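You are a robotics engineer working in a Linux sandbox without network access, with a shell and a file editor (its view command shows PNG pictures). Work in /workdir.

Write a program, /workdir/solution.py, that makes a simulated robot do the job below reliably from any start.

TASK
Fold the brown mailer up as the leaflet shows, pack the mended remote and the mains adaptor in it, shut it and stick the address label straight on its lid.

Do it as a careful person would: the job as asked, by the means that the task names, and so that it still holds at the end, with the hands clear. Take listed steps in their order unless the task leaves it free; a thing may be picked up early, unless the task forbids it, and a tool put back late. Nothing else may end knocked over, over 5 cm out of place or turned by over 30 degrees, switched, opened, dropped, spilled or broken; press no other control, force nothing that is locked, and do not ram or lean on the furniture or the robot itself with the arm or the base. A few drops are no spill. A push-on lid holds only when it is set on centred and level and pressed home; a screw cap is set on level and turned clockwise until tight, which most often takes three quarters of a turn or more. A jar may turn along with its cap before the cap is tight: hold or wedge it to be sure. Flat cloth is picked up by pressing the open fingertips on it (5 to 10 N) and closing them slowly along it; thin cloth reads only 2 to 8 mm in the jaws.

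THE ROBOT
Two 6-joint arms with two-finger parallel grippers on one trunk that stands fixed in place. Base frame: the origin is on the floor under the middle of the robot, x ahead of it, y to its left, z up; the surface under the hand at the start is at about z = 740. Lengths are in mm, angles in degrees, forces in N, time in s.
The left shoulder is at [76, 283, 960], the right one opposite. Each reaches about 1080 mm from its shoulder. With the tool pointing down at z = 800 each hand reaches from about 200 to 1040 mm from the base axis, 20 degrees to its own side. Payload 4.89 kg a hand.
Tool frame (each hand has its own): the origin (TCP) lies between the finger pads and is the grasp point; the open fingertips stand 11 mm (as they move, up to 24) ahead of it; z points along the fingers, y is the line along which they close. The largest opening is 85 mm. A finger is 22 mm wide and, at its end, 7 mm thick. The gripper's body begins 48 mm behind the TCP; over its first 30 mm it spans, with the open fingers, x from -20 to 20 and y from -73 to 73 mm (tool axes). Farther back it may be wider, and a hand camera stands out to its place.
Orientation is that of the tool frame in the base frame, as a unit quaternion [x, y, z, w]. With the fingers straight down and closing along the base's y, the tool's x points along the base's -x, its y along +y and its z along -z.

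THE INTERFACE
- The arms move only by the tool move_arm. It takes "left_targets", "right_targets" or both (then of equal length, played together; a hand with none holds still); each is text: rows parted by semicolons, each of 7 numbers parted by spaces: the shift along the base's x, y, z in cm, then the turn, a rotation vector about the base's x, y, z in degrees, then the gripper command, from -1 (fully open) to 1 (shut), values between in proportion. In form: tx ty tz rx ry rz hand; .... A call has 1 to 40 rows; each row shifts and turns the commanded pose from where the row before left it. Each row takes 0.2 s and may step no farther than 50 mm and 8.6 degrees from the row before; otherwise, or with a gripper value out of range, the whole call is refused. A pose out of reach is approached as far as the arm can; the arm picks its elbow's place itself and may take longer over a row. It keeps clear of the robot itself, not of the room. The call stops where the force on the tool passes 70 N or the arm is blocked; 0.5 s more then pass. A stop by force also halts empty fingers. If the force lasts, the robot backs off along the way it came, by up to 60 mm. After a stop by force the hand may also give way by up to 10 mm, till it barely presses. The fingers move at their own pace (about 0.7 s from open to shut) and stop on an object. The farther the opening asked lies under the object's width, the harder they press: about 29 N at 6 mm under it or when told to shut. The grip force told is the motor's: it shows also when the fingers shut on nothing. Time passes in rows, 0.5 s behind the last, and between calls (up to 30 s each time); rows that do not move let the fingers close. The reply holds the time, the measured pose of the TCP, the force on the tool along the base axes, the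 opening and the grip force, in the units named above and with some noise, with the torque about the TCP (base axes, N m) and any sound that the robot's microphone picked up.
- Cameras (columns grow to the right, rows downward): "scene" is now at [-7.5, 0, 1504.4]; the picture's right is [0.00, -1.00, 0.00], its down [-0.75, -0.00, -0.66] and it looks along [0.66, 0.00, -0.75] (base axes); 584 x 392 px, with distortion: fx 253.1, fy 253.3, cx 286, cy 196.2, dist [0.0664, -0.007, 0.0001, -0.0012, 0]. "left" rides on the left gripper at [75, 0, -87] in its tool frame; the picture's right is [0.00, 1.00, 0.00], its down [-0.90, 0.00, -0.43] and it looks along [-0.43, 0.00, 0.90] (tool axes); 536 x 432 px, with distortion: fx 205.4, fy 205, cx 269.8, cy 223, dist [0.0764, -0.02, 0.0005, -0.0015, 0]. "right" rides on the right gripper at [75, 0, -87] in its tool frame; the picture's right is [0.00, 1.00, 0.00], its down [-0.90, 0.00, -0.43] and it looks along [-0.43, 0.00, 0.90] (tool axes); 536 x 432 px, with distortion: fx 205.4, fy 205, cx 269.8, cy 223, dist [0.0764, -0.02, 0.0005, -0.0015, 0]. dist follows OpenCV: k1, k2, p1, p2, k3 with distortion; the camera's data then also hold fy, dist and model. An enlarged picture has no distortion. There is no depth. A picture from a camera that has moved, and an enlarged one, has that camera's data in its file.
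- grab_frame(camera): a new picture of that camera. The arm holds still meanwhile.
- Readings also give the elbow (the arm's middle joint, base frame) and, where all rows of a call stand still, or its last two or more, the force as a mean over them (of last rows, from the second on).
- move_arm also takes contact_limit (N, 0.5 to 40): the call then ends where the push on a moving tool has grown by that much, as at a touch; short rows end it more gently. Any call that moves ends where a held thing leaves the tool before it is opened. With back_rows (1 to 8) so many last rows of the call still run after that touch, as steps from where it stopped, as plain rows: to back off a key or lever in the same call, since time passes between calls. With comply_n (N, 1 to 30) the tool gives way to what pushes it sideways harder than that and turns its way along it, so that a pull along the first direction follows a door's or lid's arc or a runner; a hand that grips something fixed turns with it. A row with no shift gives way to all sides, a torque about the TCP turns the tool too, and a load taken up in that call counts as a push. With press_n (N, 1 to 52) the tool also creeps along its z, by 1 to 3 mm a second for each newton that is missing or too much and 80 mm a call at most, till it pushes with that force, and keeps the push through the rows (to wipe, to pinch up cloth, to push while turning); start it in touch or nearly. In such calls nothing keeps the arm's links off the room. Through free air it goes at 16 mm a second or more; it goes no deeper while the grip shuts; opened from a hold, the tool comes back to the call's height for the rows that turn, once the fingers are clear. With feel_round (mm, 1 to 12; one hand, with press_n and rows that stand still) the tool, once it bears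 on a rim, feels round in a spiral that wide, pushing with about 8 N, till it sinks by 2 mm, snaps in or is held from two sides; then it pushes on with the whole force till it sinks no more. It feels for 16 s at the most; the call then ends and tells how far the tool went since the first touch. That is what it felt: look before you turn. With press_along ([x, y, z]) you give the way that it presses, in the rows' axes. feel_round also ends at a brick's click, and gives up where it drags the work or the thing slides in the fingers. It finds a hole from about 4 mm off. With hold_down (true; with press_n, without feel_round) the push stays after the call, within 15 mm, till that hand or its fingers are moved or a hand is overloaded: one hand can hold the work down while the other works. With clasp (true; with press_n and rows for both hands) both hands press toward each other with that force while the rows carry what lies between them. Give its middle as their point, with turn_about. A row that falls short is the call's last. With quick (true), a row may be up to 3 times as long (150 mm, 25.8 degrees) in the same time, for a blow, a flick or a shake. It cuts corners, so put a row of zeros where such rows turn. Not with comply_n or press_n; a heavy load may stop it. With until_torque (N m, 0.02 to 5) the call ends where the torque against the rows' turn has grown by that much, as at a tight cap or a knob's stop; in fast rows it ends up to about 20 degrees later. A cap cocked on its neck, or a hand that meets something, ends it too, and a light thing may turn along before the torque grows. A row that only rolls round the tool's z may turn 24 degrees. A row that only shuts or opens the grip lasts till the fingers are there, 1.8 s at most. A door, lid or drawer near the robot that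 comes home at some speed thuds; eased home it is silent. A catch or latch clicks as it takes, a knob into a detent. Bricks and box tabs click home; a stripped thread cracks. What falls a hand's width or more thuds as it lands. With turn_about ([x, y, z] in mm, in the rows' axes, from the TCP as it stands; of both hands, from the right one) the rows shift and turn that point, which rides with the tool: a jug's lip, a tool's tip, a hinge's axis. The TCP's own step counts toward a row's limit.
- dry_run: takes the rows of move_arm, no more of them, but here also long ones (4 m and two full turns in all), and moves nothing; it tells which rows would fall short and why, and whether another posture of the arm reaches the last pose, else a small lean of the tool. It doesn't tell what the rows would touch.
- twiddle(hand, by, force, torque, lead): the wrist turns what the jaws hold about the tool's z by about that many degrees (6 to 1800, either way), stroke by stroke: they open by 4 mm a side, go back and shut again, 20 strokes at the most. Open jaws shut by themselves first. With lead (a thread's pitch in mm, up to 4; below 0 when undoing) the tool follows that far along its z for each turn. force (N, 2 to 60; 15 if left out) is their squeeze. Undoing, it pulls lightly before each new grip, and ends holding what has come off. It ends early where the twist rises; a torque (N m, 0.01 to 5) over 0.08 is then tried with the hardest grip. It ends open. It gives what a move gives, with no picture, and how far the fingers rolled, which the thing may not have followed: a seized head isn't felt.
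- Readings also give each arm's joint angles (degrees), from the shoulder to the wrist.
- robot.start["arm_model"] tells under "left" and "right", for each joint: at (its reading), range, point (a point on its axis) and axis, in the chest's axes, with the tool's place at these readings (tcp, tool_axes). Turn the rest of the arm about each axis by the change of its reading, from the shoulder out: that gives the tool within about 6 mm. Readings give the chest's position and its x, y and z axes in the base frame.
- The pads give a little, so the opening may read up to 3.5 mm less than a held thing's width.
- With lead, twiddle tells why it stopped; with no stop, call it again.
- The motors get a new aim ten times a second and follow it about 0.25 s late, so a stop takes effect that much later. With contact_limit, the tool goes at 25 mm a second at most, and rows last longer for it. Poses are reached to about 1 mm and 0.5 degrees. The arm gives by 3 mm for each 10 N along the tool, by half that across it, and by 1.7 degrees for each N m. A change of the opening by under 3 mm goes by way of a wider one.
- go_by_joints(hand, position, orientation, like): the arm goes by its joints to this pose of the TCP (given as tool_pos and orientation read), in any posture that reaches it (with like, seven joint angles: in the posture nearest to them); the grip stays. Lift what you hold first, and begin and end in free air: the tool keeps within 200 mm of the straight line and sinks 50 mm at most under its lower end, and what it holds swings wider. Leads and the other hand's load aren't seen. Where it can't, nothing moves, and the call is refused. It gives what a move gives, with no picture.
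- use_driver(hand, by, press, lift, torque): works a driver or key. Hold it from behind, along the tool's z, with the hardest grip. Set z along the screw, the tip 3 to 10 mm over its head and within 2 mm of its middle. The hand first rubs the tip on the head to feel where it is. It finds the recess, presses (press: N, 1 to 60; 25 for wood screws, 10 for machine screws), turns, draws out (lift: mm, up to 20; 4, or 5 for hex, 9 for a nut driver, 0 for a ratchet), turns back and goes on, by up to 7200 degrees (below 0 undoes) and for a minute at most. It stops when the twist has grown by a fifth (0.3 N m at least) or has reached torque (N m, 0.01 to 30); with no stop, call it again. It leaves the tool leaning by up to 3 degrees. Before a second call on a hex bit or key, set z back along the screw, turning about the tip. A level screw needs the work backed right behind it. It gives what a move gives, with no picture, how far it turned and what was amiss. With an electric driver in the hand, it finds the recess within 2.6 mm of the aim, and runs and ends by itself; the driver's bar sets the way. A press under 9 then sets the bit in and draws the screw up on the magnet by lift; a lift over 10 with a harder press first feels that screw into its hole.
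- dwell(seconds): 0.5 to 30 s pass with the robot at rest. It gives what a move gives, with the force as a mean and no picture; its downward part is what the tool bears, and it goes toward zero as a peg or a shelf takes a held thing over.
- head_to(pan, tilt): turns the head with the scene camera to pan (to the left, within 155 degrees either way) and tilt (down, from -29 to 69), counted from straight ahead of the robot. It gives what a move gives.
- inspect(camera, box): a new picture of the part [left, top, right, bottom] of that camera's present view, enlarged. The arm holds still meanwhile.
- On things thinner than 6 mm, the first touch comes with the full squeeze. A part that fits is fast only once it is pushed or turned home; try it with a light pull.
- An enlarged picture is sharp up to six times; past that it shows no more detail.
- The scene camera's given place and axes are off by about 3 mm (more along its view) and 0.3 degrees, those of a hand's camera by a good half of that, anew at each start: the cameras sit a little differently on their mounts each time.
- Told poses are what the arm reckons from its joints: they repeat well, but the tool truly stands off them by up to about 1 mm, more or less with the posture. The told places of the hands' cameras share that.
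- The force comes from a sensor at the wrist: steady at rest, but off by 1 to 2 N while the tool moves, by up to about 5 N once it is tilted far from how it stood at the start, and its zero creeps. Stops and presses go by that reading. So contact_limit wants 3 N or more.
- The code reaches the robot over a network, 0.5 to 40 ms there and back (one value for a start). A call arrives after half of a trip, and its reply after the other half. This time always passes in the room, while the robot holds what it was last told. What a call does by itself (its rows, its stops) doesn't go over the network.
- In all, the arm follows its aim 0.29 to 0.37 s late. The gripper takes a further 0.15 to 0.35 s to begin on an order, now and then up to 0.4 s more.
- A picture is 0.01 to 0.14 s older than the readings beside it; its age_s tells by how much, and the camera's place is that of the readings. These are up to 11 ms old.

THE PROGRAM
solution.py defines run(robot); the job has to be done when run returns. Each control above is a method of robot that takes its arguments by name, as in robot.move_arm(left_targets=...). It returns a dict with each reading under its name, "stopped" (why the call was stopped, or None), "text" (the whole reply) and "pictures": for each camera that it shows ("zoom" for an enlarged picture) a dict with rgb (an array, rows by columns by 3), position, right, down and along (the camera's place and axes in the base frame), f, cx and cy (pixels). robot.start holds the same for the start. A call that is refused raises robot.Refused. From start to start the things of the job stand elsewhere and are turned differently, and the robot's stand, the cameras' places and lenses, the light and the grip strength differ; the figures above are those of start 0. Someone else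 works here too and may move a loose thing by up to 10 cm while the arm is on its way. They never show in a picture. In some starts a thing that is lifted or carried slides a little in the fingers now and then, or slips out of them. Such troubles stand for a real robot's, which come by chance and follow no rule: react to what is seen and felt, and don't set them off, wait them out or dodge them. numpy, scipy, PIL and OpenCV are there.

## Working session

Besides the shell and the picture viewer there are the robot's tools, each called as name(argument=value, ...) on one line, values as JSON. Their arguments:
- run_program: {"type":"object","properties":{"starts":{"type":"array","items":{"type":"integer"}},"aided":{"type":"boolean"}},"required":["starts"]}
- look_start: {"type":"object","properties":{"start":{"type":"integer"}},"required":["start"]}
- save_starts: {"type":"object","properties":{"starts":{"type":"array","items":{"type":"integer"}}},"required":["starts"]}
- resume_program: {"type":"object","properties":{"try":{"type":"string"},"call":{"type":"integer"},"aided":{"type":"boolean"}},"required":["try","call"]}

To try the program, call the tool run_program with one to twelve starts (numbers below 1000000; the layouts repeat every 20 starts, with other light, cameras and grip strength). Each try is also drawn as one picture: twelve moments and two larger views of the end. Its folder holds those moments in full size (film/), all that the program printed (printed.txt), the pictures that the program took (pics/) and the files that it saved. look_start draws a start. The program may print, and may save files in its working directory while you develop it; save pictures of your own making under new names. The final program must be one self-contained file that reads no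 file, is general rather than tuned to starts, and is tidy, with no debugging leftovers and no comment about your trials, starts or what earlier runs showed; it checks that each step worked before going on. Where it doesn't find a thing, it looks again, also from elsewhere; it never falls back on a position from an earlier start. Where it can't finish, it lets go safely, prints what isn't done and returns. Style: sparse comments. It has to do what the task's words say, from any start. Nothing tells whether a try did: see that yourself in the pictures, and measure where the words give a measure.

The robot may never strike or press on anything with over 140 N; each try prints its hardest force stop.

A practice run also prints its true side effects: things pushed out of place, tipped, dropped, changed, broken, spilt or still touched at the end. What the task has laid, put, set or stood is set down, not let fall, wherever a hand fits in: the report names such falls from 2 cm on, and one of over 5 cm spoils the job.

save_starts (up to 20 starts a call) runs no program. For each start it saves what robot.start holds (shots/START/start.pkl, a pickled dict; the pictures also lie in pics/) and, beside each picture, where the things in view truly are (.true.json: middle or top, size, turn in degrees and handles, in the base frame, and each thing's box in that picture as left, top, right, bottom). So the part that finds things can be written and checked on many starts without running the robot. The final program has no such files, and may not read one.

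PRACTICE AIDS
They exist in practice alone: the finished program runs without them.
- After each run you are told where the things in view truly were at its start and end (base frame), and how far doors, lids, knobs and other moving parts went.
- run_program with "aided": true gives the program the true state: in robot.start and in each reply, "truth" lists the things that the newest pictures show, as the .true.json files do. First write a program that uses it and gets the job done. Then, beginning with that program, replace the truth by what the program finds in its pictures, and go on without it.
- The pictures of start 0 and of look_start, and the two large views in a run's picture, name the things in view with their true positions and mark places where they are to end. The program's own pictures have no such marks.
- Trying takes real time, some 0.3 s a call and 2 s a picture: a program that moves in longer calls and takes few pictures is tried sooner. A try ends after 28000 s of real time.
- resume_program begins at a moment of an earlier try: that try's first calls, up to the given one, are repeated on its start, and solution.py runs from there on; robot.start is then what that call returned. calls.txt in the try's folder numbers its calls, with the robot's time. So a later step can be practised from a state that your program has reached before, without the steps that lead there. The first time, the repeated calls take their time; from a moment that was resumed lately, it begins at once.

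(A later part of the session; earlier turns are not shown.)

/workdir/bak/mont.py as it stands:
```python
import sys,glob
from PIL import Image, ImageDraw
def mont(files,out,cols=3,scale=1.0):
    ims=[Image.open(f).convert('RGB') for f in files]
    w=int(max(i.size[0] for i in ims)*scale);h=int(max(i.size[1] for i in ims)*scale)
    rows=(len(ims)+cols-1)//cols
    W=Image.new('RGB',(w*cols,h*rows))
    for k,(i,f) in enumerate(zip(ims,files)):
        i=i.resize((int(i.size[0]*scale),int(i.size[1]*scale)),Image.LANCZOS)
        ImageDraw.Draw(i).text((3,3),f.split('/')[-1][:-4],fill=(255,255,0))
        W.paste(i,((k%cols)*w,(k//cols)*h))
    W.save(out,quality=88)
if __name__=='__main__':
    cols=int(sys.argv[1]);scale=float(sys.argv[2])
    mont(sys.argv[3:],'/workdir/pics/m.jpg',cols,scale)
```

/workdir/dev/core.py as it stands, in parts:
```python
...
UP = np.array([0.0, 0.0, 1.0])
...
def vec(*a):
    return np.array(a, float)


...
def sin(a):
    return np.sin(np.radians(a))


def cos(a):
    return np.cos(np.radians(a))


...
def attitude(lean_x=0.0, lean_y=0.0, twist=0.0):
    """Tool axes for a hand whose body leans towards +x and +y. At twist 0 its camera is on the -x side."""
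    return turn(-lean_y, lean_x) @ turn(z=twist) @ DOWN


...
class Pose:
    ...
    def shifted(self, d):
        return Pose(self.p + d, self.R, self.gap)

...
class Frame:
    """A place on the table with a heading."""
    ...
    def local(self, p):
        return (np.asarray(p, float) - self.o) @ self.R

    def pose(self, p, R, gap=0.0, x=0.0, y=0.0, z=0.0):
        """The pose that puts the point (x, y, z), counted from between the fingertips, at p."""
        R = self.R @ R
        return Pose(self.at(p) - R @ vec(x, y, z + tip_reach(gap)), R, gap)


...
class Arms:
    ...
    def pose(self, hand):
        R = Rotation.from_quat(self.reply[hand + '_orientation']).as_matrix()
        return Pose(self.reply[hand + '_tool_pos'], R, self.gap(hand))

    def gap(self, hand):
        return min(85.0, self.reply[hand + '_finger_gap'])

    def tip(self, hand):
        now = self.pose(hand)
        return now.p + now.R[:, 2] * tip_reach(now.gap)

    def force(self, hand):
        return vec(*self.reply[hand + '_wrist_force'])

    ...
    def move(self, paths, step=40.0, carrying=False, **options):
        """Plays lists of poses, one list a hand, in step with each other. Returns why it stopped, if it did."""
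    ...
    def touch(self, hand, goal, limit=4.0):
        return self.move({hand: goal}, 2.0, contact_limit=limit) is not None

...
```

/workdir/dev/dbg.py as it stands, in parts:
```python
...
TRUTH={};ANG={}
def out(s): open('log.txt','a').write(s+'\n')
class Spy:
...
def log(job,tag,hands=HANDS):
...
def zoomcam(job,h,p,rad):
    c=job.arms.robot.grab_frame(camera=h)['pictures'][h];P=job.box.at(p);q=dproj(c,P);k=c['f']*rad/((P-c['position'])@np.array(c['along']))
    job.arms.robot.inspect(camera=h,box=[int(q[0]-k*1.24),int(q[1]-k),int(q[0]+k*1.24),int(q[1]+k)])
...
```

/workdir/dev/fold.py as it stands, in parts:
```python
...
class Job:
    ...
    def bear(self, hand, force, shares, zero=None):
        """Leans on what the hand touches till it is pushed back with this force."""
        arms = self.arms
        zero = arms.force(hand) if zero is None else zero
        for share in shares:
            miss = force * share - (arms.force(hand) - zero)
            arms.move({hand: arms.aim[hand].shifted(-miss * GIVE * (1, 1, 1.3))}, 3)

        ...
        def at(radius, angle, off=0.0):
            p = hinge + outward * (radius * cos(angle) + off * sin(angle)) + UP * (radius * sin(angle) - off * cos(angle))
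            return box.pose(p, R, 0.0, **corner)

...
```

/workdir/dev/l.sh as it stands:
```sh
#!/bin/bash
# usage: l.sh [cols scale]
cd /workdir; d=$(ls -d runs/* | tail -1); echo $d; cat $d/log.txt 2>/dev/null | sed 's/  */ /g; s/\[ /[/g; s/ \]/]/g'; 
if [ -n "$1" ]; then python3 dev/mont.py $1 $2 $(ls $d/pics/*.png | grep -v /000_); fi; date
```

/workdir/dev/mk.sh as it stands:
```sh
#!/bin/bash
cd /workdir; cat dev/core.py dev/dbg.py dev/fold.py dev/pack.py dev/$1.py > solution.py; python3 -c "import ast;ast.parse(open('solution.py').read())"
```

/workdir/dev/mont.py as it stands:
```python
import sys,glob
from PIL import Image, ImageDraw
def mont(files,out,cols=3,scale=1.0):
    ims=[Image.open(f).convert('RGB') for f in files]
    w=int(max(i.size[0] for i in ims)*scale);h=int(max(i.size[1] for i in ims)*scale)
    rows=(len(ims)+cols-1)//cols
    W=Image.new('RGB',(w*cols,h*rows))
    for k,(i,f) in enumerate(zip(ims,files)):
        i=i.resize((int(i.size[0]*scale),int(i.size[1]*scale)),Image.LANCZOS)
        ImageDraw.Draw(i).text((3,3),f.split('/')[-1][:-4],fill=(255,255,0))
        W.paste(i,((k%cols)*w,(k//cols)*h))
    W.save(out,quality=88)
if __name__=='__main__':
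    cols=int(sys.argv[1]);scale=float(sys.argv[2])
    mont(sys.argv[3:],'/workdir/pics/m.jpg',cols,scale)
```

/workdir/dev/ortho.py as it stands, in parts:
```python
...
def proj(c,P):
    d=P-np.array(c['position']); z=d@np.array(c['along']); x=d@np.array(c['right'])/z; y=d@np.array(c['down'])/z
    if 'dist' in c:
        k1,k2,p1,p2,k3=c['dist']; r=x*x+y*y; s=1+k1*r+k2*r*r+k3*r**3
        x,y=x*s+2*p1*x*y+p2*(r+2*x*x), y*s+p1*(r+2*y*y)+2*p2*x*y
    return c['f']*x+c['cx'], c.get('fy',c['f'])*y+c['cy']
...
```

View /workdir/pics/m.jpg

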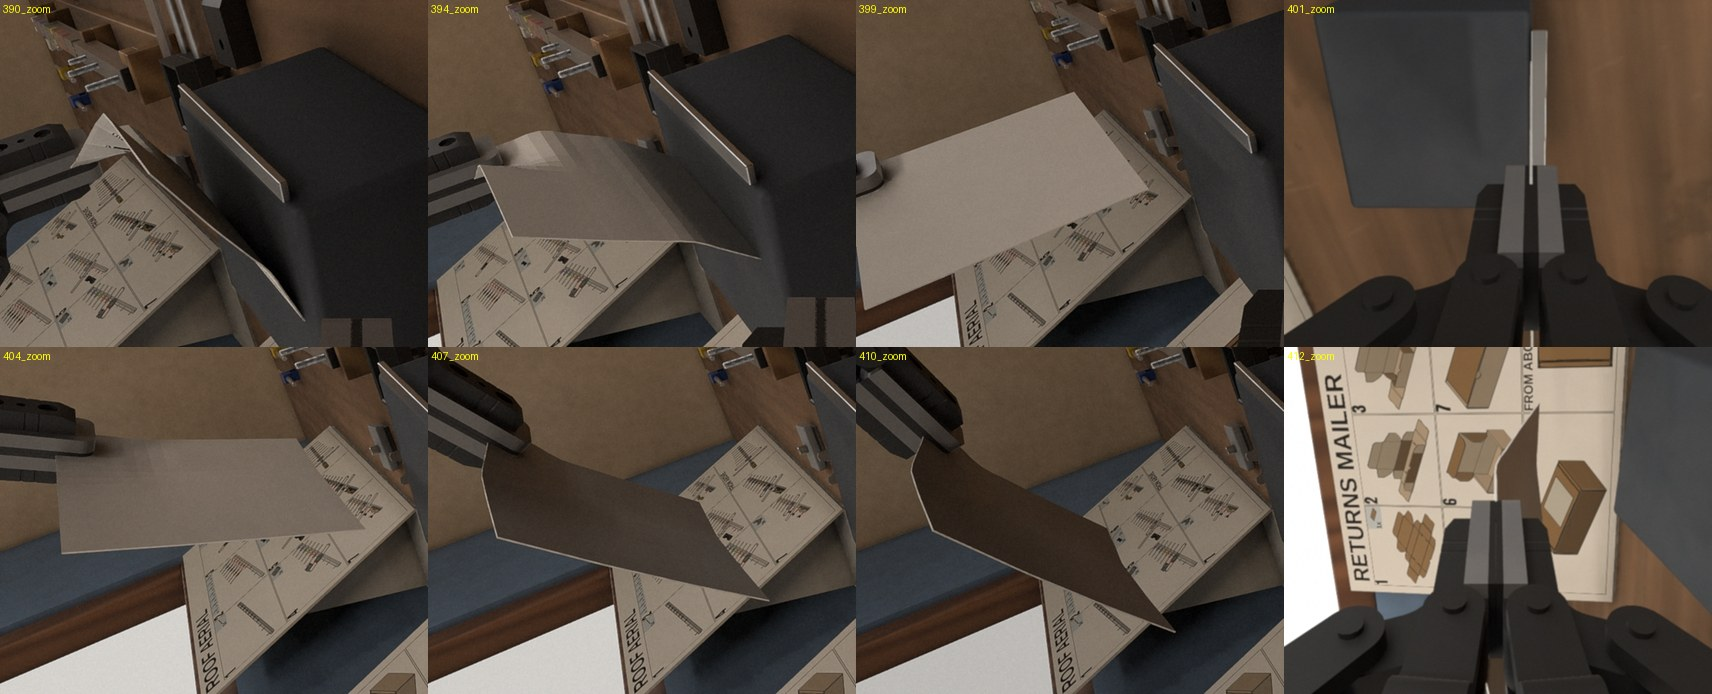

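```bash
cd /workdir; cat > dev/e10.py <<'E'
def run(robot):
    job=Job(Spy(robot));a=job.arms
    a.aim['left'].gap=0;a.aim['right'].gap=0
    a.robot.grab_frame(camera='scene');job.box=b=Frame(588,42,740,-103)
    L=Frame(*b.at((20,2,0)),b.yaw);H=66.5
    def P(u,r,tilt,gap): return L.pose((u,-15.3-r*cos(tilt),H+r*sin(tilt)),attitude(0,tilt-90,180),gap)
    def arc(ang,rad=78.5): return L.pose((33,46-rad*cos(ang),H+rad*sin(ang)),attitude(0,-55,180))
    def lab(tag):
        t=TRUTH['address label'];out('%s tip%s F%s lF%s g%.1f label %s yaw %d tilt %d z%s box %s lid %s'%(tag,L.local(a.tip('right')),a.force('right')@L.R,a.force('left')@L.R,a.gap('right'),L.local(t['centre']),t['yaw'],t['tilt'],t['foot_top_z'],b.local(TRUTH['brown mailer']['centre']) if 'brown mailer' in TRUTH else 0,ANG.get('Lid')))
    a.move({'left':b.pose((-200,0,150),attitude(-25,0,0))})
    a.move({'right':arc(52).shifted(UP*60)},20);lab('over')
    for ang in (52,44,35,25,15):
        a.move({'right':arc(ang)},4);lab('arc%d'%ang)
    a.move({'right':P(33,20,35,0)},3);lab('laid');zoomcam(job,'left',(20,0,66),70)
    for N in (0,3,8):
        if N:
            pin=L.pose((0,10,H+4),attitude(-25,0,0),x=11)
            a.move({'left':[pin.shifted(UP*40),pin]},20);z=a.force('left');a.touch('left',pin.shifted(-UP*8),3);lab('touch');job.bear('left',UP*N,(1,1),z);lab('press%d'%N);a.move({'left':pin.shifted(UP*40)},10)
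        for d in (2,5,9):
            a.move({'right':P(33,20,35,0).shifted(UP*d)},3);lab(' lift%d'%d)
        a.move({'right':P(33,20,35,0)},3);lab('back')
    a.move({'left':b.pose((-200,0,150),attitude(-25,0,0))});zoomcam(job,'left',(20,0,66),70)
E
dev/mk.sh e10; tail -3 runs/045_start0/calls.txt
```

```text
358 716.6 s inspect
359 716.6 s grab_frame
360 716.6 s inspect
```

resume_program(try="045_start0", call=358, aided=true)

```text
start 0: the program ran to its end; ended at 763 s after 36 calls; force stops 0; side effects: px label is still touched; picture: runs/046_start0/film.png
truly, at the start (base frame, mm): brown mailer middle [606.0, 53.0, 741.0], turned -104.0 degrees; mended remote middle [622.0, 327.0, 748.0], turned -84.0 degrees; brown mailer inside top [610.0, 52.0, 743.0], turned -104.0 degrees; mains adaptor middle [760.0, 282.0, 751.0], turned -24.0 degrees; address label middle [665.0, -315.0, 815.0], turned -101.0 degrees; brown mailer right inner wall middle [556.0, -146.0, 741.0], turned to 0.0 degrees (shut 90.0, open 0.0); brown mailer right wall top middle [565.0, -111.0, 741.0], turned to 0.0 degrees (shut 90.0, open 0.0); brown mailer right outer wall middle [573.0, -77.0, 741.0], turned to -0.0 degrees (shut 90.0, open 0.0); brown mailer right back ear middle [663.0, -89.0, 741.0], turned to 0.0 degrees (shut 90.0, open 0.0); label feeder middle [701.0, -322.0, 777.0], turned -101.0 degrees; brown mailer right front ear middle [488.0, -45.0, 741.0], turned to -0.0 degrees (shut 90.0, open 0.0); brown mailer right lid wing middle [755.0, -101.0, 741.0], turned to 0.0 degrees (shut 90.0, open 0.0); brown mailer left front ear middle [548.0, 195.0, 741.0], turned to -0.0 degrees (shut 90.0, open 0.0); brown mailer left inner wall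 middle [655.0, 252.0, 741.0], turned to 0.0 degrees (shut 90.0, open 0.0); brown mailer back wall middle [695.0, 31.0, 741.0], turned to -0.0 degrees (shut 90.0, open 0.0); brown mailer left wall top middle [647.0, 217.0, 741.0], turned to 0.0 degrees (shut 90.0, open 0.0)
truly, at the end (base frame, mm): brown mailer middle [587.0, 42.0, 741.0], turned -103.0 degrees; address label middle [589.0, 22.0, 815.0], turned -104.0 degrees; brown mailer right wall top middle [566.0, -54.0, 807.0], turned to 88.5 degrees (shut 90.0, open 0.0); brown mailer right front ear middle [531.0, -46.0, 775.0], turned to 89.5 degrees (shut 90.0, open 0.0); brown mailer lid middle [588.0, 42.0, 805.0], turned to 90.0 degrees (shut 90.0, open 0.0); brown mailer tuck flap middle [532.0, 54.0, 775.0], turned to 89.3 degrees (shut 90.0, open 0.0); brown mailer right lid wing middle [568.0, -45.0, 781.0], turned to 90.4 degrees (shut 90.0, open 0.0); brown mailer front wall middle [527.0, 55.0, 774.0], turned to 84.9 degrees (shut 90.0, open 0.0); brown mailer right inner wall middle [567.0, -50.0, 775.0], turned to 90.9 degrees (shut 90.0, open 0.0); brown mailer right outer wall middle [565.0, -57.0, 774.0], turned to 89.6 degrees (shut 90.0, open 0.0); brown mailer back wall middle [644.0, 29.0, 774.0], turned to 91.2 degrees (shut 90.0, open 0.0); brown mailer left wall top middle [609.0, 137.0, 806.0], turned to 92.1 degrees (shut 90.0, open 0.0); brown mailer left lid wing middle [607.0, 128.0, 781.0], turned to 93.2 degrees (shut 90.0, open 0.0); brown mailer left front ear middle [574.0, 145.0, 775.0], turned to 89.5 degrees (shut 90.0, open 0.0); brown mailer left inner wall middle [608.0, 133.0, 774.0], turned to 87.2 degrees (shut 90.0, open 0.0); brown mailer left outer wall middle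 [610.0, 140.0, 774.0], turned to 89.6 degrees (shut 90.0, open 0.0)
truly, parts that move: brown mailer right inner wall turns from 90 (shut) to 0 (open) degrees: 0 at the start, 0 to 90.9 on the way, 90.9 at the end; brown mailer right wall top turns from 90 (shut) to 0 (open) degrees: 0 at the start, 0 to 88.5 on the way, 88.5 at the end; brown mailer right outer wall turns from 90 (shut) to 0 (open) degrees: -0 at the start, -0 to 89.6 on the way, 89.6 at the end; brown mailer right back ear turns from 90 (shut) to 0 (open) degrees: 0 at the start, 0 to 0 on the way, 0 at the end; brown mailer right front ear turns from 90 (shut) to 0 (open) degrees: -0 at the start, -0 to 89.5 on the way, 89.5 at the end; brown mailer right lid wing turns from 90 (shut) to 0 (open) degrees: 0 at the start, 0 to 90.5 on the way, 90.4 at the end; brown mailer left front ear turns from 90 (shut) to 0 (open) degrees: -0 at the start, -0 to 89.5 on the way, 89.5 at the end; brown mailer left inner wall turns from 90 (shut) to 0 (open) degrees: 0 at the start, 0 to 87.2 on the way, 87.2 at the end
```

```bash
cd /workdir; dev/l.sh | cut -c1-170; python3 dev/mont.py 4 0.8 $(ls -d runs/* | tail -1)/pics/*zoom.png
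```

```text
runs/046_start0
over tip[32.8 -1.6 187.3] F[2.5 0.5 -1.8] lF[-0.3 0.8 -0.9] g0.5 label [-0.4 20. 161.] yaw -99 tilt 49 z[863.0, 938.0] box [0. 0. 1.] lid (91.1, 3)
arc52 tip[32.6 -1.5 127.3] F[3.1 0.5 -1.5] lF[-0.8 0.2 -0.3] g0.5 label [-0.9 21.9 102.] yaw -100 tilt 46 z[808.0, 877.0] box [0. 0. 1.] lid (91.1, 4)
arc44 tip[32.4 -9.7 120.4] F[2.5 0.9 -1.3] lF[-0.5 0.1 -0.8] g0.5 label [-1. 17.8 98.] yaw -102 tilt 40 z[808.0, 868.0] box [0. 0. 1.] lid (91.1, 5)
arc35 tip[33. -17.2 110.8] F[3.1 0.6 -0.7] lF[-0.6 0.3 -0.7] g0.5 label [-1. 13.7 92.] yaw -103 tilt 30 z[808.0, 857.0] box [0. 0. 1.] lid (91.1, 6)
arc25 tip[32.7 -24. 99.4] F[3.5 1.1 -1.2] lF[-0.2 0.1 -0.9] g0.5 label [-2.1 9.3 87.] yaw -103 tilt 20 z[808.0, 846.0] box [0. 0. 1.] lid (91.1, 7)
arc15 tip[32.3 -28.6 85.8] F[2.8 0.6 -0.7] lF[0.2 0.4 -1.1] g0.5 label [-2.4 6.2 80.] yaw -104 tilt 8 z[808.0, 832.0] box [0. 0. 1.] lid (91.1, 8)
laid tip[32.8 -31. 77.1] F[3.1 1. -0.8] lF[-0.6 -0. -0.7] g0.5 label [-1.7 3.2 74.] yaw -104 tilt 2 z[804.0, 823.0] box [0. 0. 1.] lid (91.1, 9)
 lift2 tip[33. -31. 79.] F[2.7 1.1 -2.1] lF[-1.1 -0.4 -0.8] g0.5 label [-1.7 3.2 76.] yaw -104 tilt 1 z[806.0, 825.0] box [0. 0. 1.] lid (89.7, 12)
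 lift5 tip[32.9 -31.1 82.3] F[3.1 0.1 -1.4] lF[-1.2 -0.1 -0.3] g0.5 label [-1.7 3.2 78.] yaw -104 tilt 2 z[808.0, 829.0] box [0. 0. 1.] lid (87.0, 13)
 lift9 tip[33.1 -30.7 86.9] F[3. 0.8 -1.6] lF[-1.2 -0.1 0.] g0.5 label [-0.7 3.5 81.] yaw -104 tilt 5 z[809.0, 833.0] box [0. 0. 1.] lid (83.4, 14)
back tip[33.3 -31.4 78.7] F[4.1 0.5 0.] lF[-0.7 0.3 -0.3] g0.5 label [-1.7 3.2 75.] yaw -104 tilt 1 z[806.0, 825.0] box [0. 0. 1.] lid (89.9, 15)
touch tip[33.3 -31.2 78.2] F[2.5 0.2 -1.9] lF[-0.4 -0.5 -0.5] g0.5 label [-1.7 3.2 75.] yaw -104 tilt 2 z[805.0, 825.0] box [0. 0. 1.] lid (90.4, 17)
press3 tip[33.3 -31.1 78.2] F[2.8 0.7 -2.5] lF[0.3 0.1 1.7] g0.5 label [-1.7 3.2 75.] yaw -104 tilt 2 z[805.0, 825.0] box [0. 0. 1.] lid (90.4, 19)
 lift2 tip[33.2 -31.3 80.2] F[2.9 0.7 -2.] lF[-1.1 -0.1 -0.6] g0.5 label [-1.7 3.2 77.] yaw -104 tilt 0 z[808.0, 827.0] box [0. 0. 1.] lid (88.7, 21)
 lift5 tip[33.1 -31.1 83.1] F[3.2 0.7 -2.] lF[-1.2 0. -0.6] g0.5 label [-0.7 3.5 79.] yaw -104 tilt 3 z[808.0, 830.0] box [0. 0. 1.] lid (86.3, 22)
 lift9 tip[33.3 -31.1 86.8] F[3.3 0.5 -2.6] lF[-1.1 0.3 -0.4] g0.5 label [-0.7 3.5 81.] yaw -104 tilt 5 z[809.0, 833.0] box [0. 0. 1.] lid (83.4, 23)
back tip[33.2 -31.5 78.4] F[3.3 1.1 0.6] lF[-1.5 -0.1 -0.7] g0.5 label [-0.7 3.5 75.] yaw -104 tilt 1 z[806.0, 825.0] box [0. 0. 1.] lid (89.9, 24)
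touch tip[33.2 -31.2 78.] F[2.6 0.5 -2.] lF[-0.8 -0.1 -0.2] g0.5 label [-0.7 3.5 75.] yaw -104 tilt 2 z[805.0, 824.0] box [0. 0. 1.] lid (90.6, 26)
press8 tip[33.1 -31.3 77.5] F[2.3 0.7 -4.1] lF[-0.4 1.3 7.7] g0.5 label [-0.7 3.5 74.] yaw -104 tilt 2 z[804.0, 824.0] box [0. 0. 1.] lid (91.1, 28)
 lift2 tip[33.1 -31.2 79.9] F[2.5 0.7 -2.5] lF[-1.1 -0.6 -0.7] g0.5 label [-0.7 3.5 77.] yaw -104 tilt 0 z[808.0, 826.0] box [0. 0. 1.] lid (88.8, 30)
 lift5 tip[33.1 -31.3 83.3] F[3.4 1. -2.6] lF[-1.4 -0.3 -0.4] g0.5 label [-0.7 3.5 79.] yaw -104 tilt 2 z[808.0, 830.0] box [0. 0. 1.] lid (86.4, 31)
 lift9 tip[33.5 -31.4 86.6] F[3.9 0.6 -2.7] lF[-1.1 -0.4 0.] g0.5 label [-0.7 3.5 81.] yaw -104 tilt 5 z[809.0, 833.0] box [0. 0. 1.] lid (83.6, 32)
back tip[33.4 -31.8 78.4] F[4.4 0.1 -0.2] lF[-0.3 -0.6 0.4] g0.5 label [-1.5 2.3 75.] yaw -104 tilt 1 z[806.0, 825.0] box [0. 0. 1.] lid (90.0, 33)
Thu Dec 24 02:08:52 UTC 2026
```

View /workdir/pics/m.jpg

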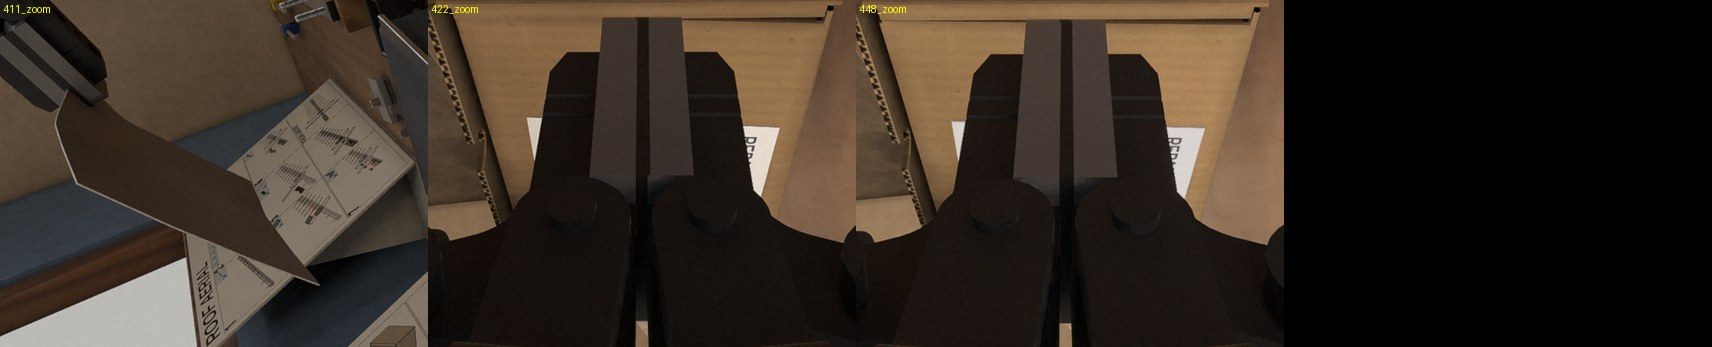

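```bash
cd /workdir
python3 dev/mont.py 4 0.8 $(for s in $(seq 0 19); do echo shots/$s/pics/000_scene.png; done); cat dev/lay.py dev/ortho.py; grep -n "def proj" -A12 dev/lib0.py
```

```text
import sys,pickle;sys.path.insert(0,'dev')
from lib0 import *
from PIL import Image
S=0.3
x,y=np.meshgrid(np.arange(1300,0,-1/S),np.arange(700,-900,-1/S),indexing='ij')
P=np.stack([x,y,0*x+741],-1)
ims=[]
for s in range(20):
    st=pickle.load(open(f'shots/{s}/start.pkl','rb'));c=st['pictures']['scene']
    q=proj(c,P); im=cv2.remap(c['rgb'],q[...,0].astype('f4'),q[...,1].astype('f4'),cv2.INTER_CUBIC)
    im=np.clip(im*(110/np.median(c['rgb'].max(2))),0,255).astype('u1')
    px=lambda a,b:(int((700-b)*S),int((1300-a)*S))
    for yy in (420,-420):
        cv2.circle(im,px(60,yy),5,(255,0,0),-1);cv2.circle(im,px(60,yy),int(880*S),(255,0,0),1)
    for k in range(0,1300,200): cv2.circle(im,px(k,0),2,(0,255,0),-1)
    cv2.putText(im,'%d pan %s'%(s,st['head pan, tilt']),(5,15),0,.5,(255,255,0))
    ims.append(im); print(s,st['left_tool_pos'],st['right_tool_pos'],st['left_joint angles'][-1],st['right_joint angles'][-1],c['position'],c['f'],st['pictures']['left']['f'],c['rgb'].shape[:2],st['pictures']['left']['rgb'].shape[:2])
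Image.fromarray(np.vstack([np.hstack(ims[i*4:i*4+4]) for i in range(5)])).save('pics/m.jpg',quality=88)
import numpy as np, json, cv2, glob
from PIL import Image
def load(f):
    d=json.load(open(f[:-4]+'.json')); d['rgb']=np.array(Image.open(f).convert('RGB')); return d
def proj(c,P):
    d=P-np.array(c['position']); z=d@np.array(c['along']); x=d@np.array(c['right'])/z; y=d@np.array(c['down'])/z
    if 'dist' in c:
        k1,k2,p1,p2,k3=c['dist']; r=x*x+y*y; s=1+k1*r+k2*r*r+k3*r**3
        x,y=x*s+2*p1*x*y+p2*(r+2*x*x), y*s+p1*(r+2*y*y)+2*p2*x*y
    return c['f']*x+c['cx'], c.get('fy',c['f'])*y+c['cy']
if __name__=='__main__':
    S=3
    a=np.radians(-104);M=np.array([[np.cos(a),-np.sin(a),0],[np.sin(a),np.cos(a),0],[0,0,1]])
    u,v=np.meshgrid(np.arange(-260,260,1/S),np.arange(320,-140,-1/S))
    P=np.stack([u,v,0*u],-1)@M.T+[606,53,743]
    out=None
    for f in ['runs/003_start0/pics/002_left.png']+sorted(glob.glob('runs/003_start0/pics/0*zoom.png'))[:9]:
        c=load(f);x,y=proj(c,P)
        im=cv2.remap(c['rgb'],x.astype('f4'),y.astype('f4'),cv2.INTER_LINEAR)
        ok=(x>1)&(y>1)&(x<c['rgb'].shape[1]-2)&(y<c['rgb'].shape[0]-2)
        if out is None: out=im
        else: out[ok]=im[ok]
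    out=np.clip(out*1.6,0,255).astype('u1')
    for k in range(-250,260,50):
        cv2.line(out,((k+260)*S,0),((k+260)*S,out.shape[0]),(0,255,255),1); cv2.putText(out,str(k),((k+260)*S+2,12),0,.5,(0,255,255))
    for k in range(-100,320,50):
        cv2.line(out,(0,(320-k)*S),(out.shape[1],(320-k)*S),(0,255,255),1); cv2.putText(out,str(k),(2,(320-k)*S-2),0,.5,(0,255,255))
    Image.fromarray(out).save('pics/o.png')
43:def proj(c,P):
44-    d=np.asarray(P,float)-np.array(c['position']); z=d@np.array(c['along']); x=d@np.array(c['right'])/z; y=d@np.array(c['down'])/z
45-    if 'dist' in c:
46-        k1,k2,p1,p2,k3=c['dist']; r=x*x+y*y; s=1+k1*r+k2*r*r+k3*r**3
47-        x,y=x*s+2*p1*x*y+p2*(r+2*x*x), y*s+p1*(r+2*y*y)+2*p2*x*y
48-    return np.stack([c['f']*x+c['cx'], c.get('fy',c['f'])*y+c['cy']],-1)
49-def zoom(robot,cam,p,rad,name='scene'):
50-    q=proj(cam,p); d=np.linalg.norm(np.asarray(p)-cam['position']); k=cam['f']*rad/d
51-    return robot.inspect(camera=name,box=[int(q[0]-k*1.49),int(q[1]-k),int(q[0]+k*1.49),int(q[1]+k)])
52-SHORT={'right':'R','left':'L','front':'f','back':'b','ear':'E','wall':'W','inner':'i','outer':'o','top':'t','lid':'Lid','wing':'w','tuck':'T','flap':''}
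53-class Dev(Bot):
54-    def __init__(s,robot):
55-        super().__init__(robot) if 'left_finger_gap' in robot.start else None
```

View /workdir/pics/m.jpg

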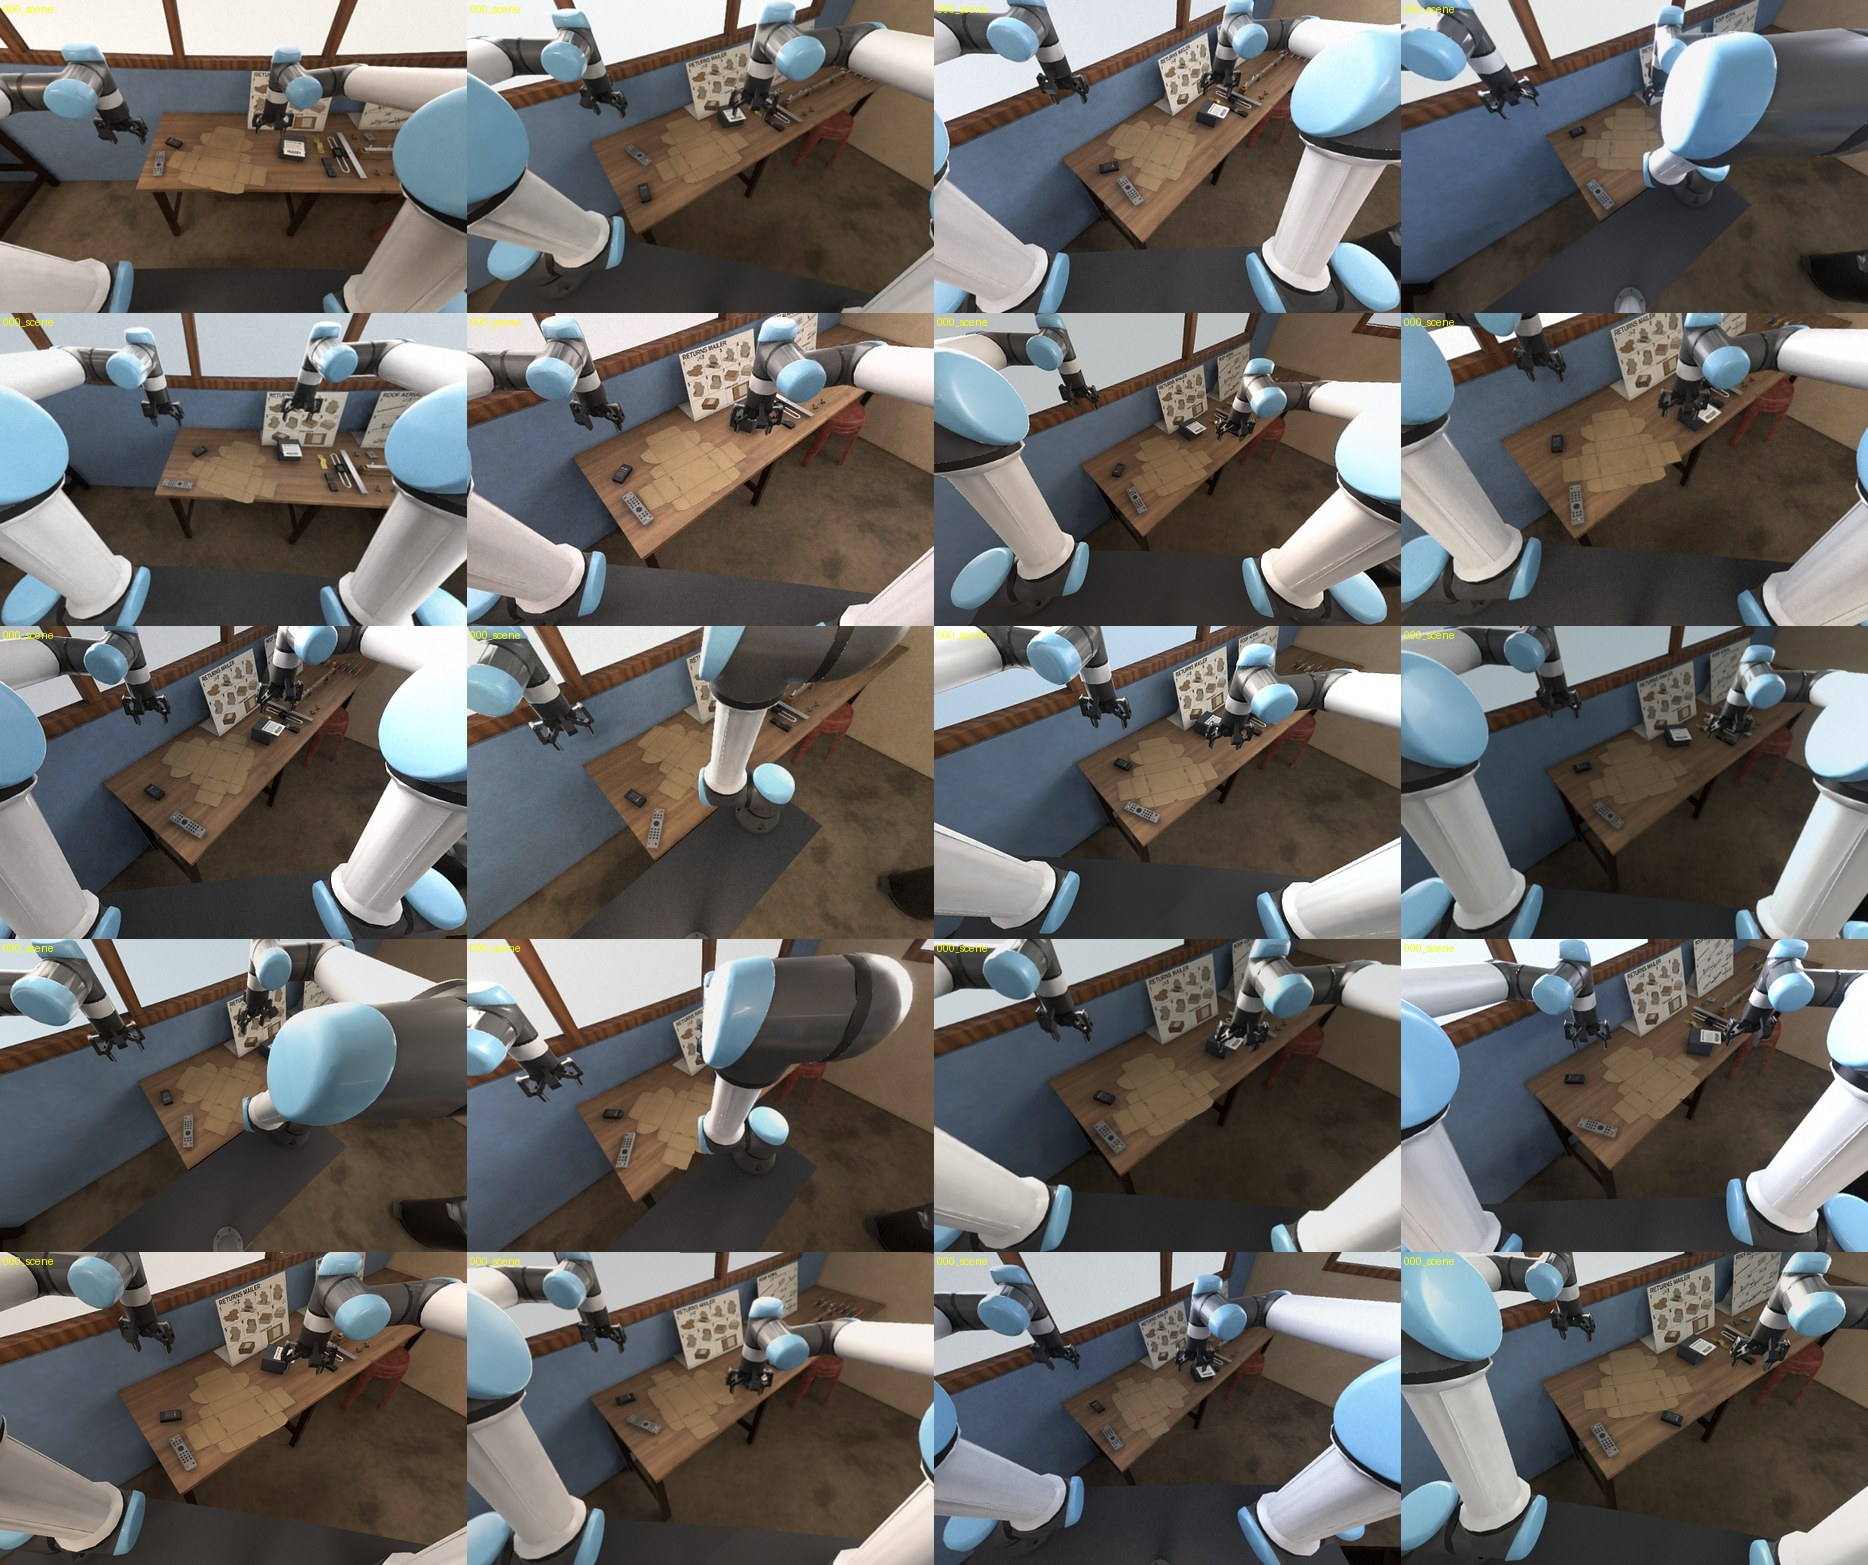

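```bash
cd /workdir; cat > dev/data.py <<'E'
import json,glob,pickle,sys,numpy as np
from PIL import Image
sys.path.insert(0,'/workdir/dev')
def truth(s):
    T={}
    for f in glob.glob(f'/workdir/shots/{s}/pics/*.true.json'):
        t=json.load(open(f))
        for x in (t if isinstance(t,list) else t.get('things',t)): T[x['name']]=x
    return T
def start(s): return pickle.load(open(f'/workdir/shots/{s}/start.pkl','rb'))
def load(f):
    d=json.load(open(f[:-4]+'.json')); d['rgb']=np.array(Image.open(f).convert('RGB')); return d
def grid(ims,cols,f='/workdir/pics/m.jpg'):
    ims=[np.dstack([i]*3) if i.ndim==2 else i for i in ims]
    h=max(i.shape[0] for i in ims);w=max(i.shape[1] for i in ims);o=np.zeros((h*((len(ims)-1)//cols+1),w*cols,3),'u1')
    for k,i in enumerate(ims): o[k//cols*h:k//cols*h+i.shape[0],k%cols*w:k%cols*w+i.shape[1]]=np.clip(i,0,255)
    Image.fromarray(o).save(f,quality=88)
E
python3 - <<'E'
import sys;sys.path.insert(0,'dev')
from data import *
from core import *
from ortho import proj
np.set_printoptions(precision=2,suppress=True,linewidth=200)
print(start(1)['pictures']['scene'].keys())
for s in range(20):
    st=start(s);T=truth(s);c=st['pictures']['scene'];m=T['brown mailer'];F=Frame(*m['centre'][:2],740,m['yaw'])
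    def col(P):
        x,y=proj(c,np.array(P,float));v=np.log(c['rgb'][np.round(y).astype(int),np.round(x).astype(int)]+1.);v=np.median(v,0);return vec(v[1],v[1]-v[0],v[2]-v[1])
    g=np.random.RandomState(0).rand(200,3)-.5
    card=col(F.at(g*(160,100,0)+(-60,0,3)));wood=col(F.at(g*(40,50,0)+(-185,110,0)))
    r=T['mended remote'];rem=col(Frame(*r['centre'][:2],740,r['yaw']).at(g*(30,130,0)+(0,0,16)))
    r=T['mains adaptor'];ad=col(Frame(*r['centre'][:2],740,r['yaw']).at(g*(30,60,0)+(0,0,23)))
    print(s,m['centre'][2],st['head pan, tilt'],'wood',wood,'card',card-wood,'rem',rem-wood,'ad',ad-wood,[ (k,T[k]['centre'][:2],T[k]['yaw']) for k in T if k in('mast saddle','leaflet')])
E
```

```text
dict_keys(['position', 'right', 'down', 'along', 'f', 'cx', 'cy', 'fy', 'dist', 'model', 'age_s', 'rgb'])
0 741.0 [0.0, 48.3] wood [ 4.36 -0.32 -0.33] card [ 0.37  0.06 -0.03] rem [0.31 0.24 0.26] ad [-0.28  0.22  0.28] []
1 741.0 [10.7, 50.5] wood [ 4.3  -0.28 -0.28] card [ 0.4   0.05 -0.05] rem [0.1  0.21 0.23] ad [-0.33  0.24  0.26] []
2 741.0 [-1.8, 51.7] wood [ 4.54 -0.27 -0.24] card [ 0.32  0.08 -0.04] rem [0.29 0.24 0.21] ad [-0.55  0.27  0.28] []
3 741.0 [-36.2, 56.7] wood [ 4.28 -0.21 -0.2 ] card [ 0.41  0.05 -0.02] rem [0.26 0.22 0.25] ad [-0.49  0.28  0.31] []
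4 741.0 [3.2, 48.5] wood [ 4.36 -0.24 -0.23] card [ 0.5   0.06 -0.07] rem [0.42 0.21 0.21] ad [-0.28  0.21  0.26] []
5 741.0 [5.7, 52.0] wood [ 4.75 -0.27 -0.25] card [ 0.3   0.05 -0.03] rem [0.16 0.2  0.22] ad [-0.46  0.22  0.24] []
6 741.0 [1.4, 50.9] wood [ 4.25 -0.32 -0.32] card [ 0.39  0.07 -0.03] rem [0.25 0.24 0.26] ad [-0.44  0.27  0.29] []
7 741.0 [3.8, 56.3] wood [ 4.26 -0.27 -0.31] card [ 0.44  0.05 -0.02] rem [0.33 0.23 0.27] ad [-0.37  0.25  0.29] []
8 741.0 [-5.1, 51.9] wood [ 4.32 -0.24 -0.26] card [ 0.33  0.04 -0.02] rem [0.33 0.22 0.25] ad [-0.56  0.22  0.28] []
9 741.0 [-41.6, 56.8] wood [ 4.43 -0.29 -0.32] card [ 0.37  0.08 -0.03] rem [0.41 0.23 0.23] ad [-0.41  0.26  0.29] [('leaflet', [659.0, -850.0], -90.0)]
10 741.0 [4.1, 53.6] wood [ 4.1  -0.23 -0.27] card [ 0.67  0.05 -0.02] rem [0.68 0.22 0.26] ad [-0.28  0.25  0.31] []
11 741.0 [4.9, 48.8] wood [ 3.87 -0.22 -0.29] card [ 0.45  0.06 -0.02] rem [0.35 0.24 0.27] ad [-0.5   0.29  0.32] []
12 741.0 [-35.7, 56.5] wood [ 4.47 -0.26 -0.28] card [ 0.23  0.04 -0.07] rem [0.23 0.22 0.2 ] ad [-0.51  0.21  0.24] []
13 741.0 [-41.7, 49.4] wood [ 4.61 -0.31 -0.31] card [ 0.22  0.09 -0.01] rem [0.06 0.27 0.27] ad [-0.73  0.29  0.29] [('leaflet', [682.0, -758.0], -83.0)]
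14 741.0 [3.9, 52.3] wood [ 4.09 -0.24 -0.31] card [ 0.46  0.03 -0.01] rem [0.26 0.23 0.28] ad [-0.38  0.22  0.29] []
15 741.0 [-1.2, 51.6] wood [ 4.36 -0.24 -0.25] card [ 0.31  0.05 -0.04] rem [0.25 0.22 0.23] ad [-0.72  0.24  0.27] []
16 741.0 [8.2, 52.0] wood [ 4.36 -0.3  -0.3 ] card [ 0.4   0.05 -0.07] rem [0.26 0.2  0.22] ad [-0.41  0.22  0.24] []
17 741.0 [3.4, 48.1] wood [ 4.26 -0.31 -0.32] card [ 0.34  0.08 -0.01] rem [0.15 0.26 0.27] ad [-0.79  0.25  0.29] []
18 741.0 [-1.2, 51.8] wood [ 4.17 -0.26 -0.24] card [ 0.34  0.08 -0.01] rem [0.26 0.26 0.25] ad [-0.41  0.3   0.33] []
19 741.0 [8.5, 51.9] wood [ 4.25 -0.24 -0.28] card [ 0.41  0.06 -0.03] rem [0.31 0.22 0.24] ad [-0.33  0.25  0.3 ] []
```

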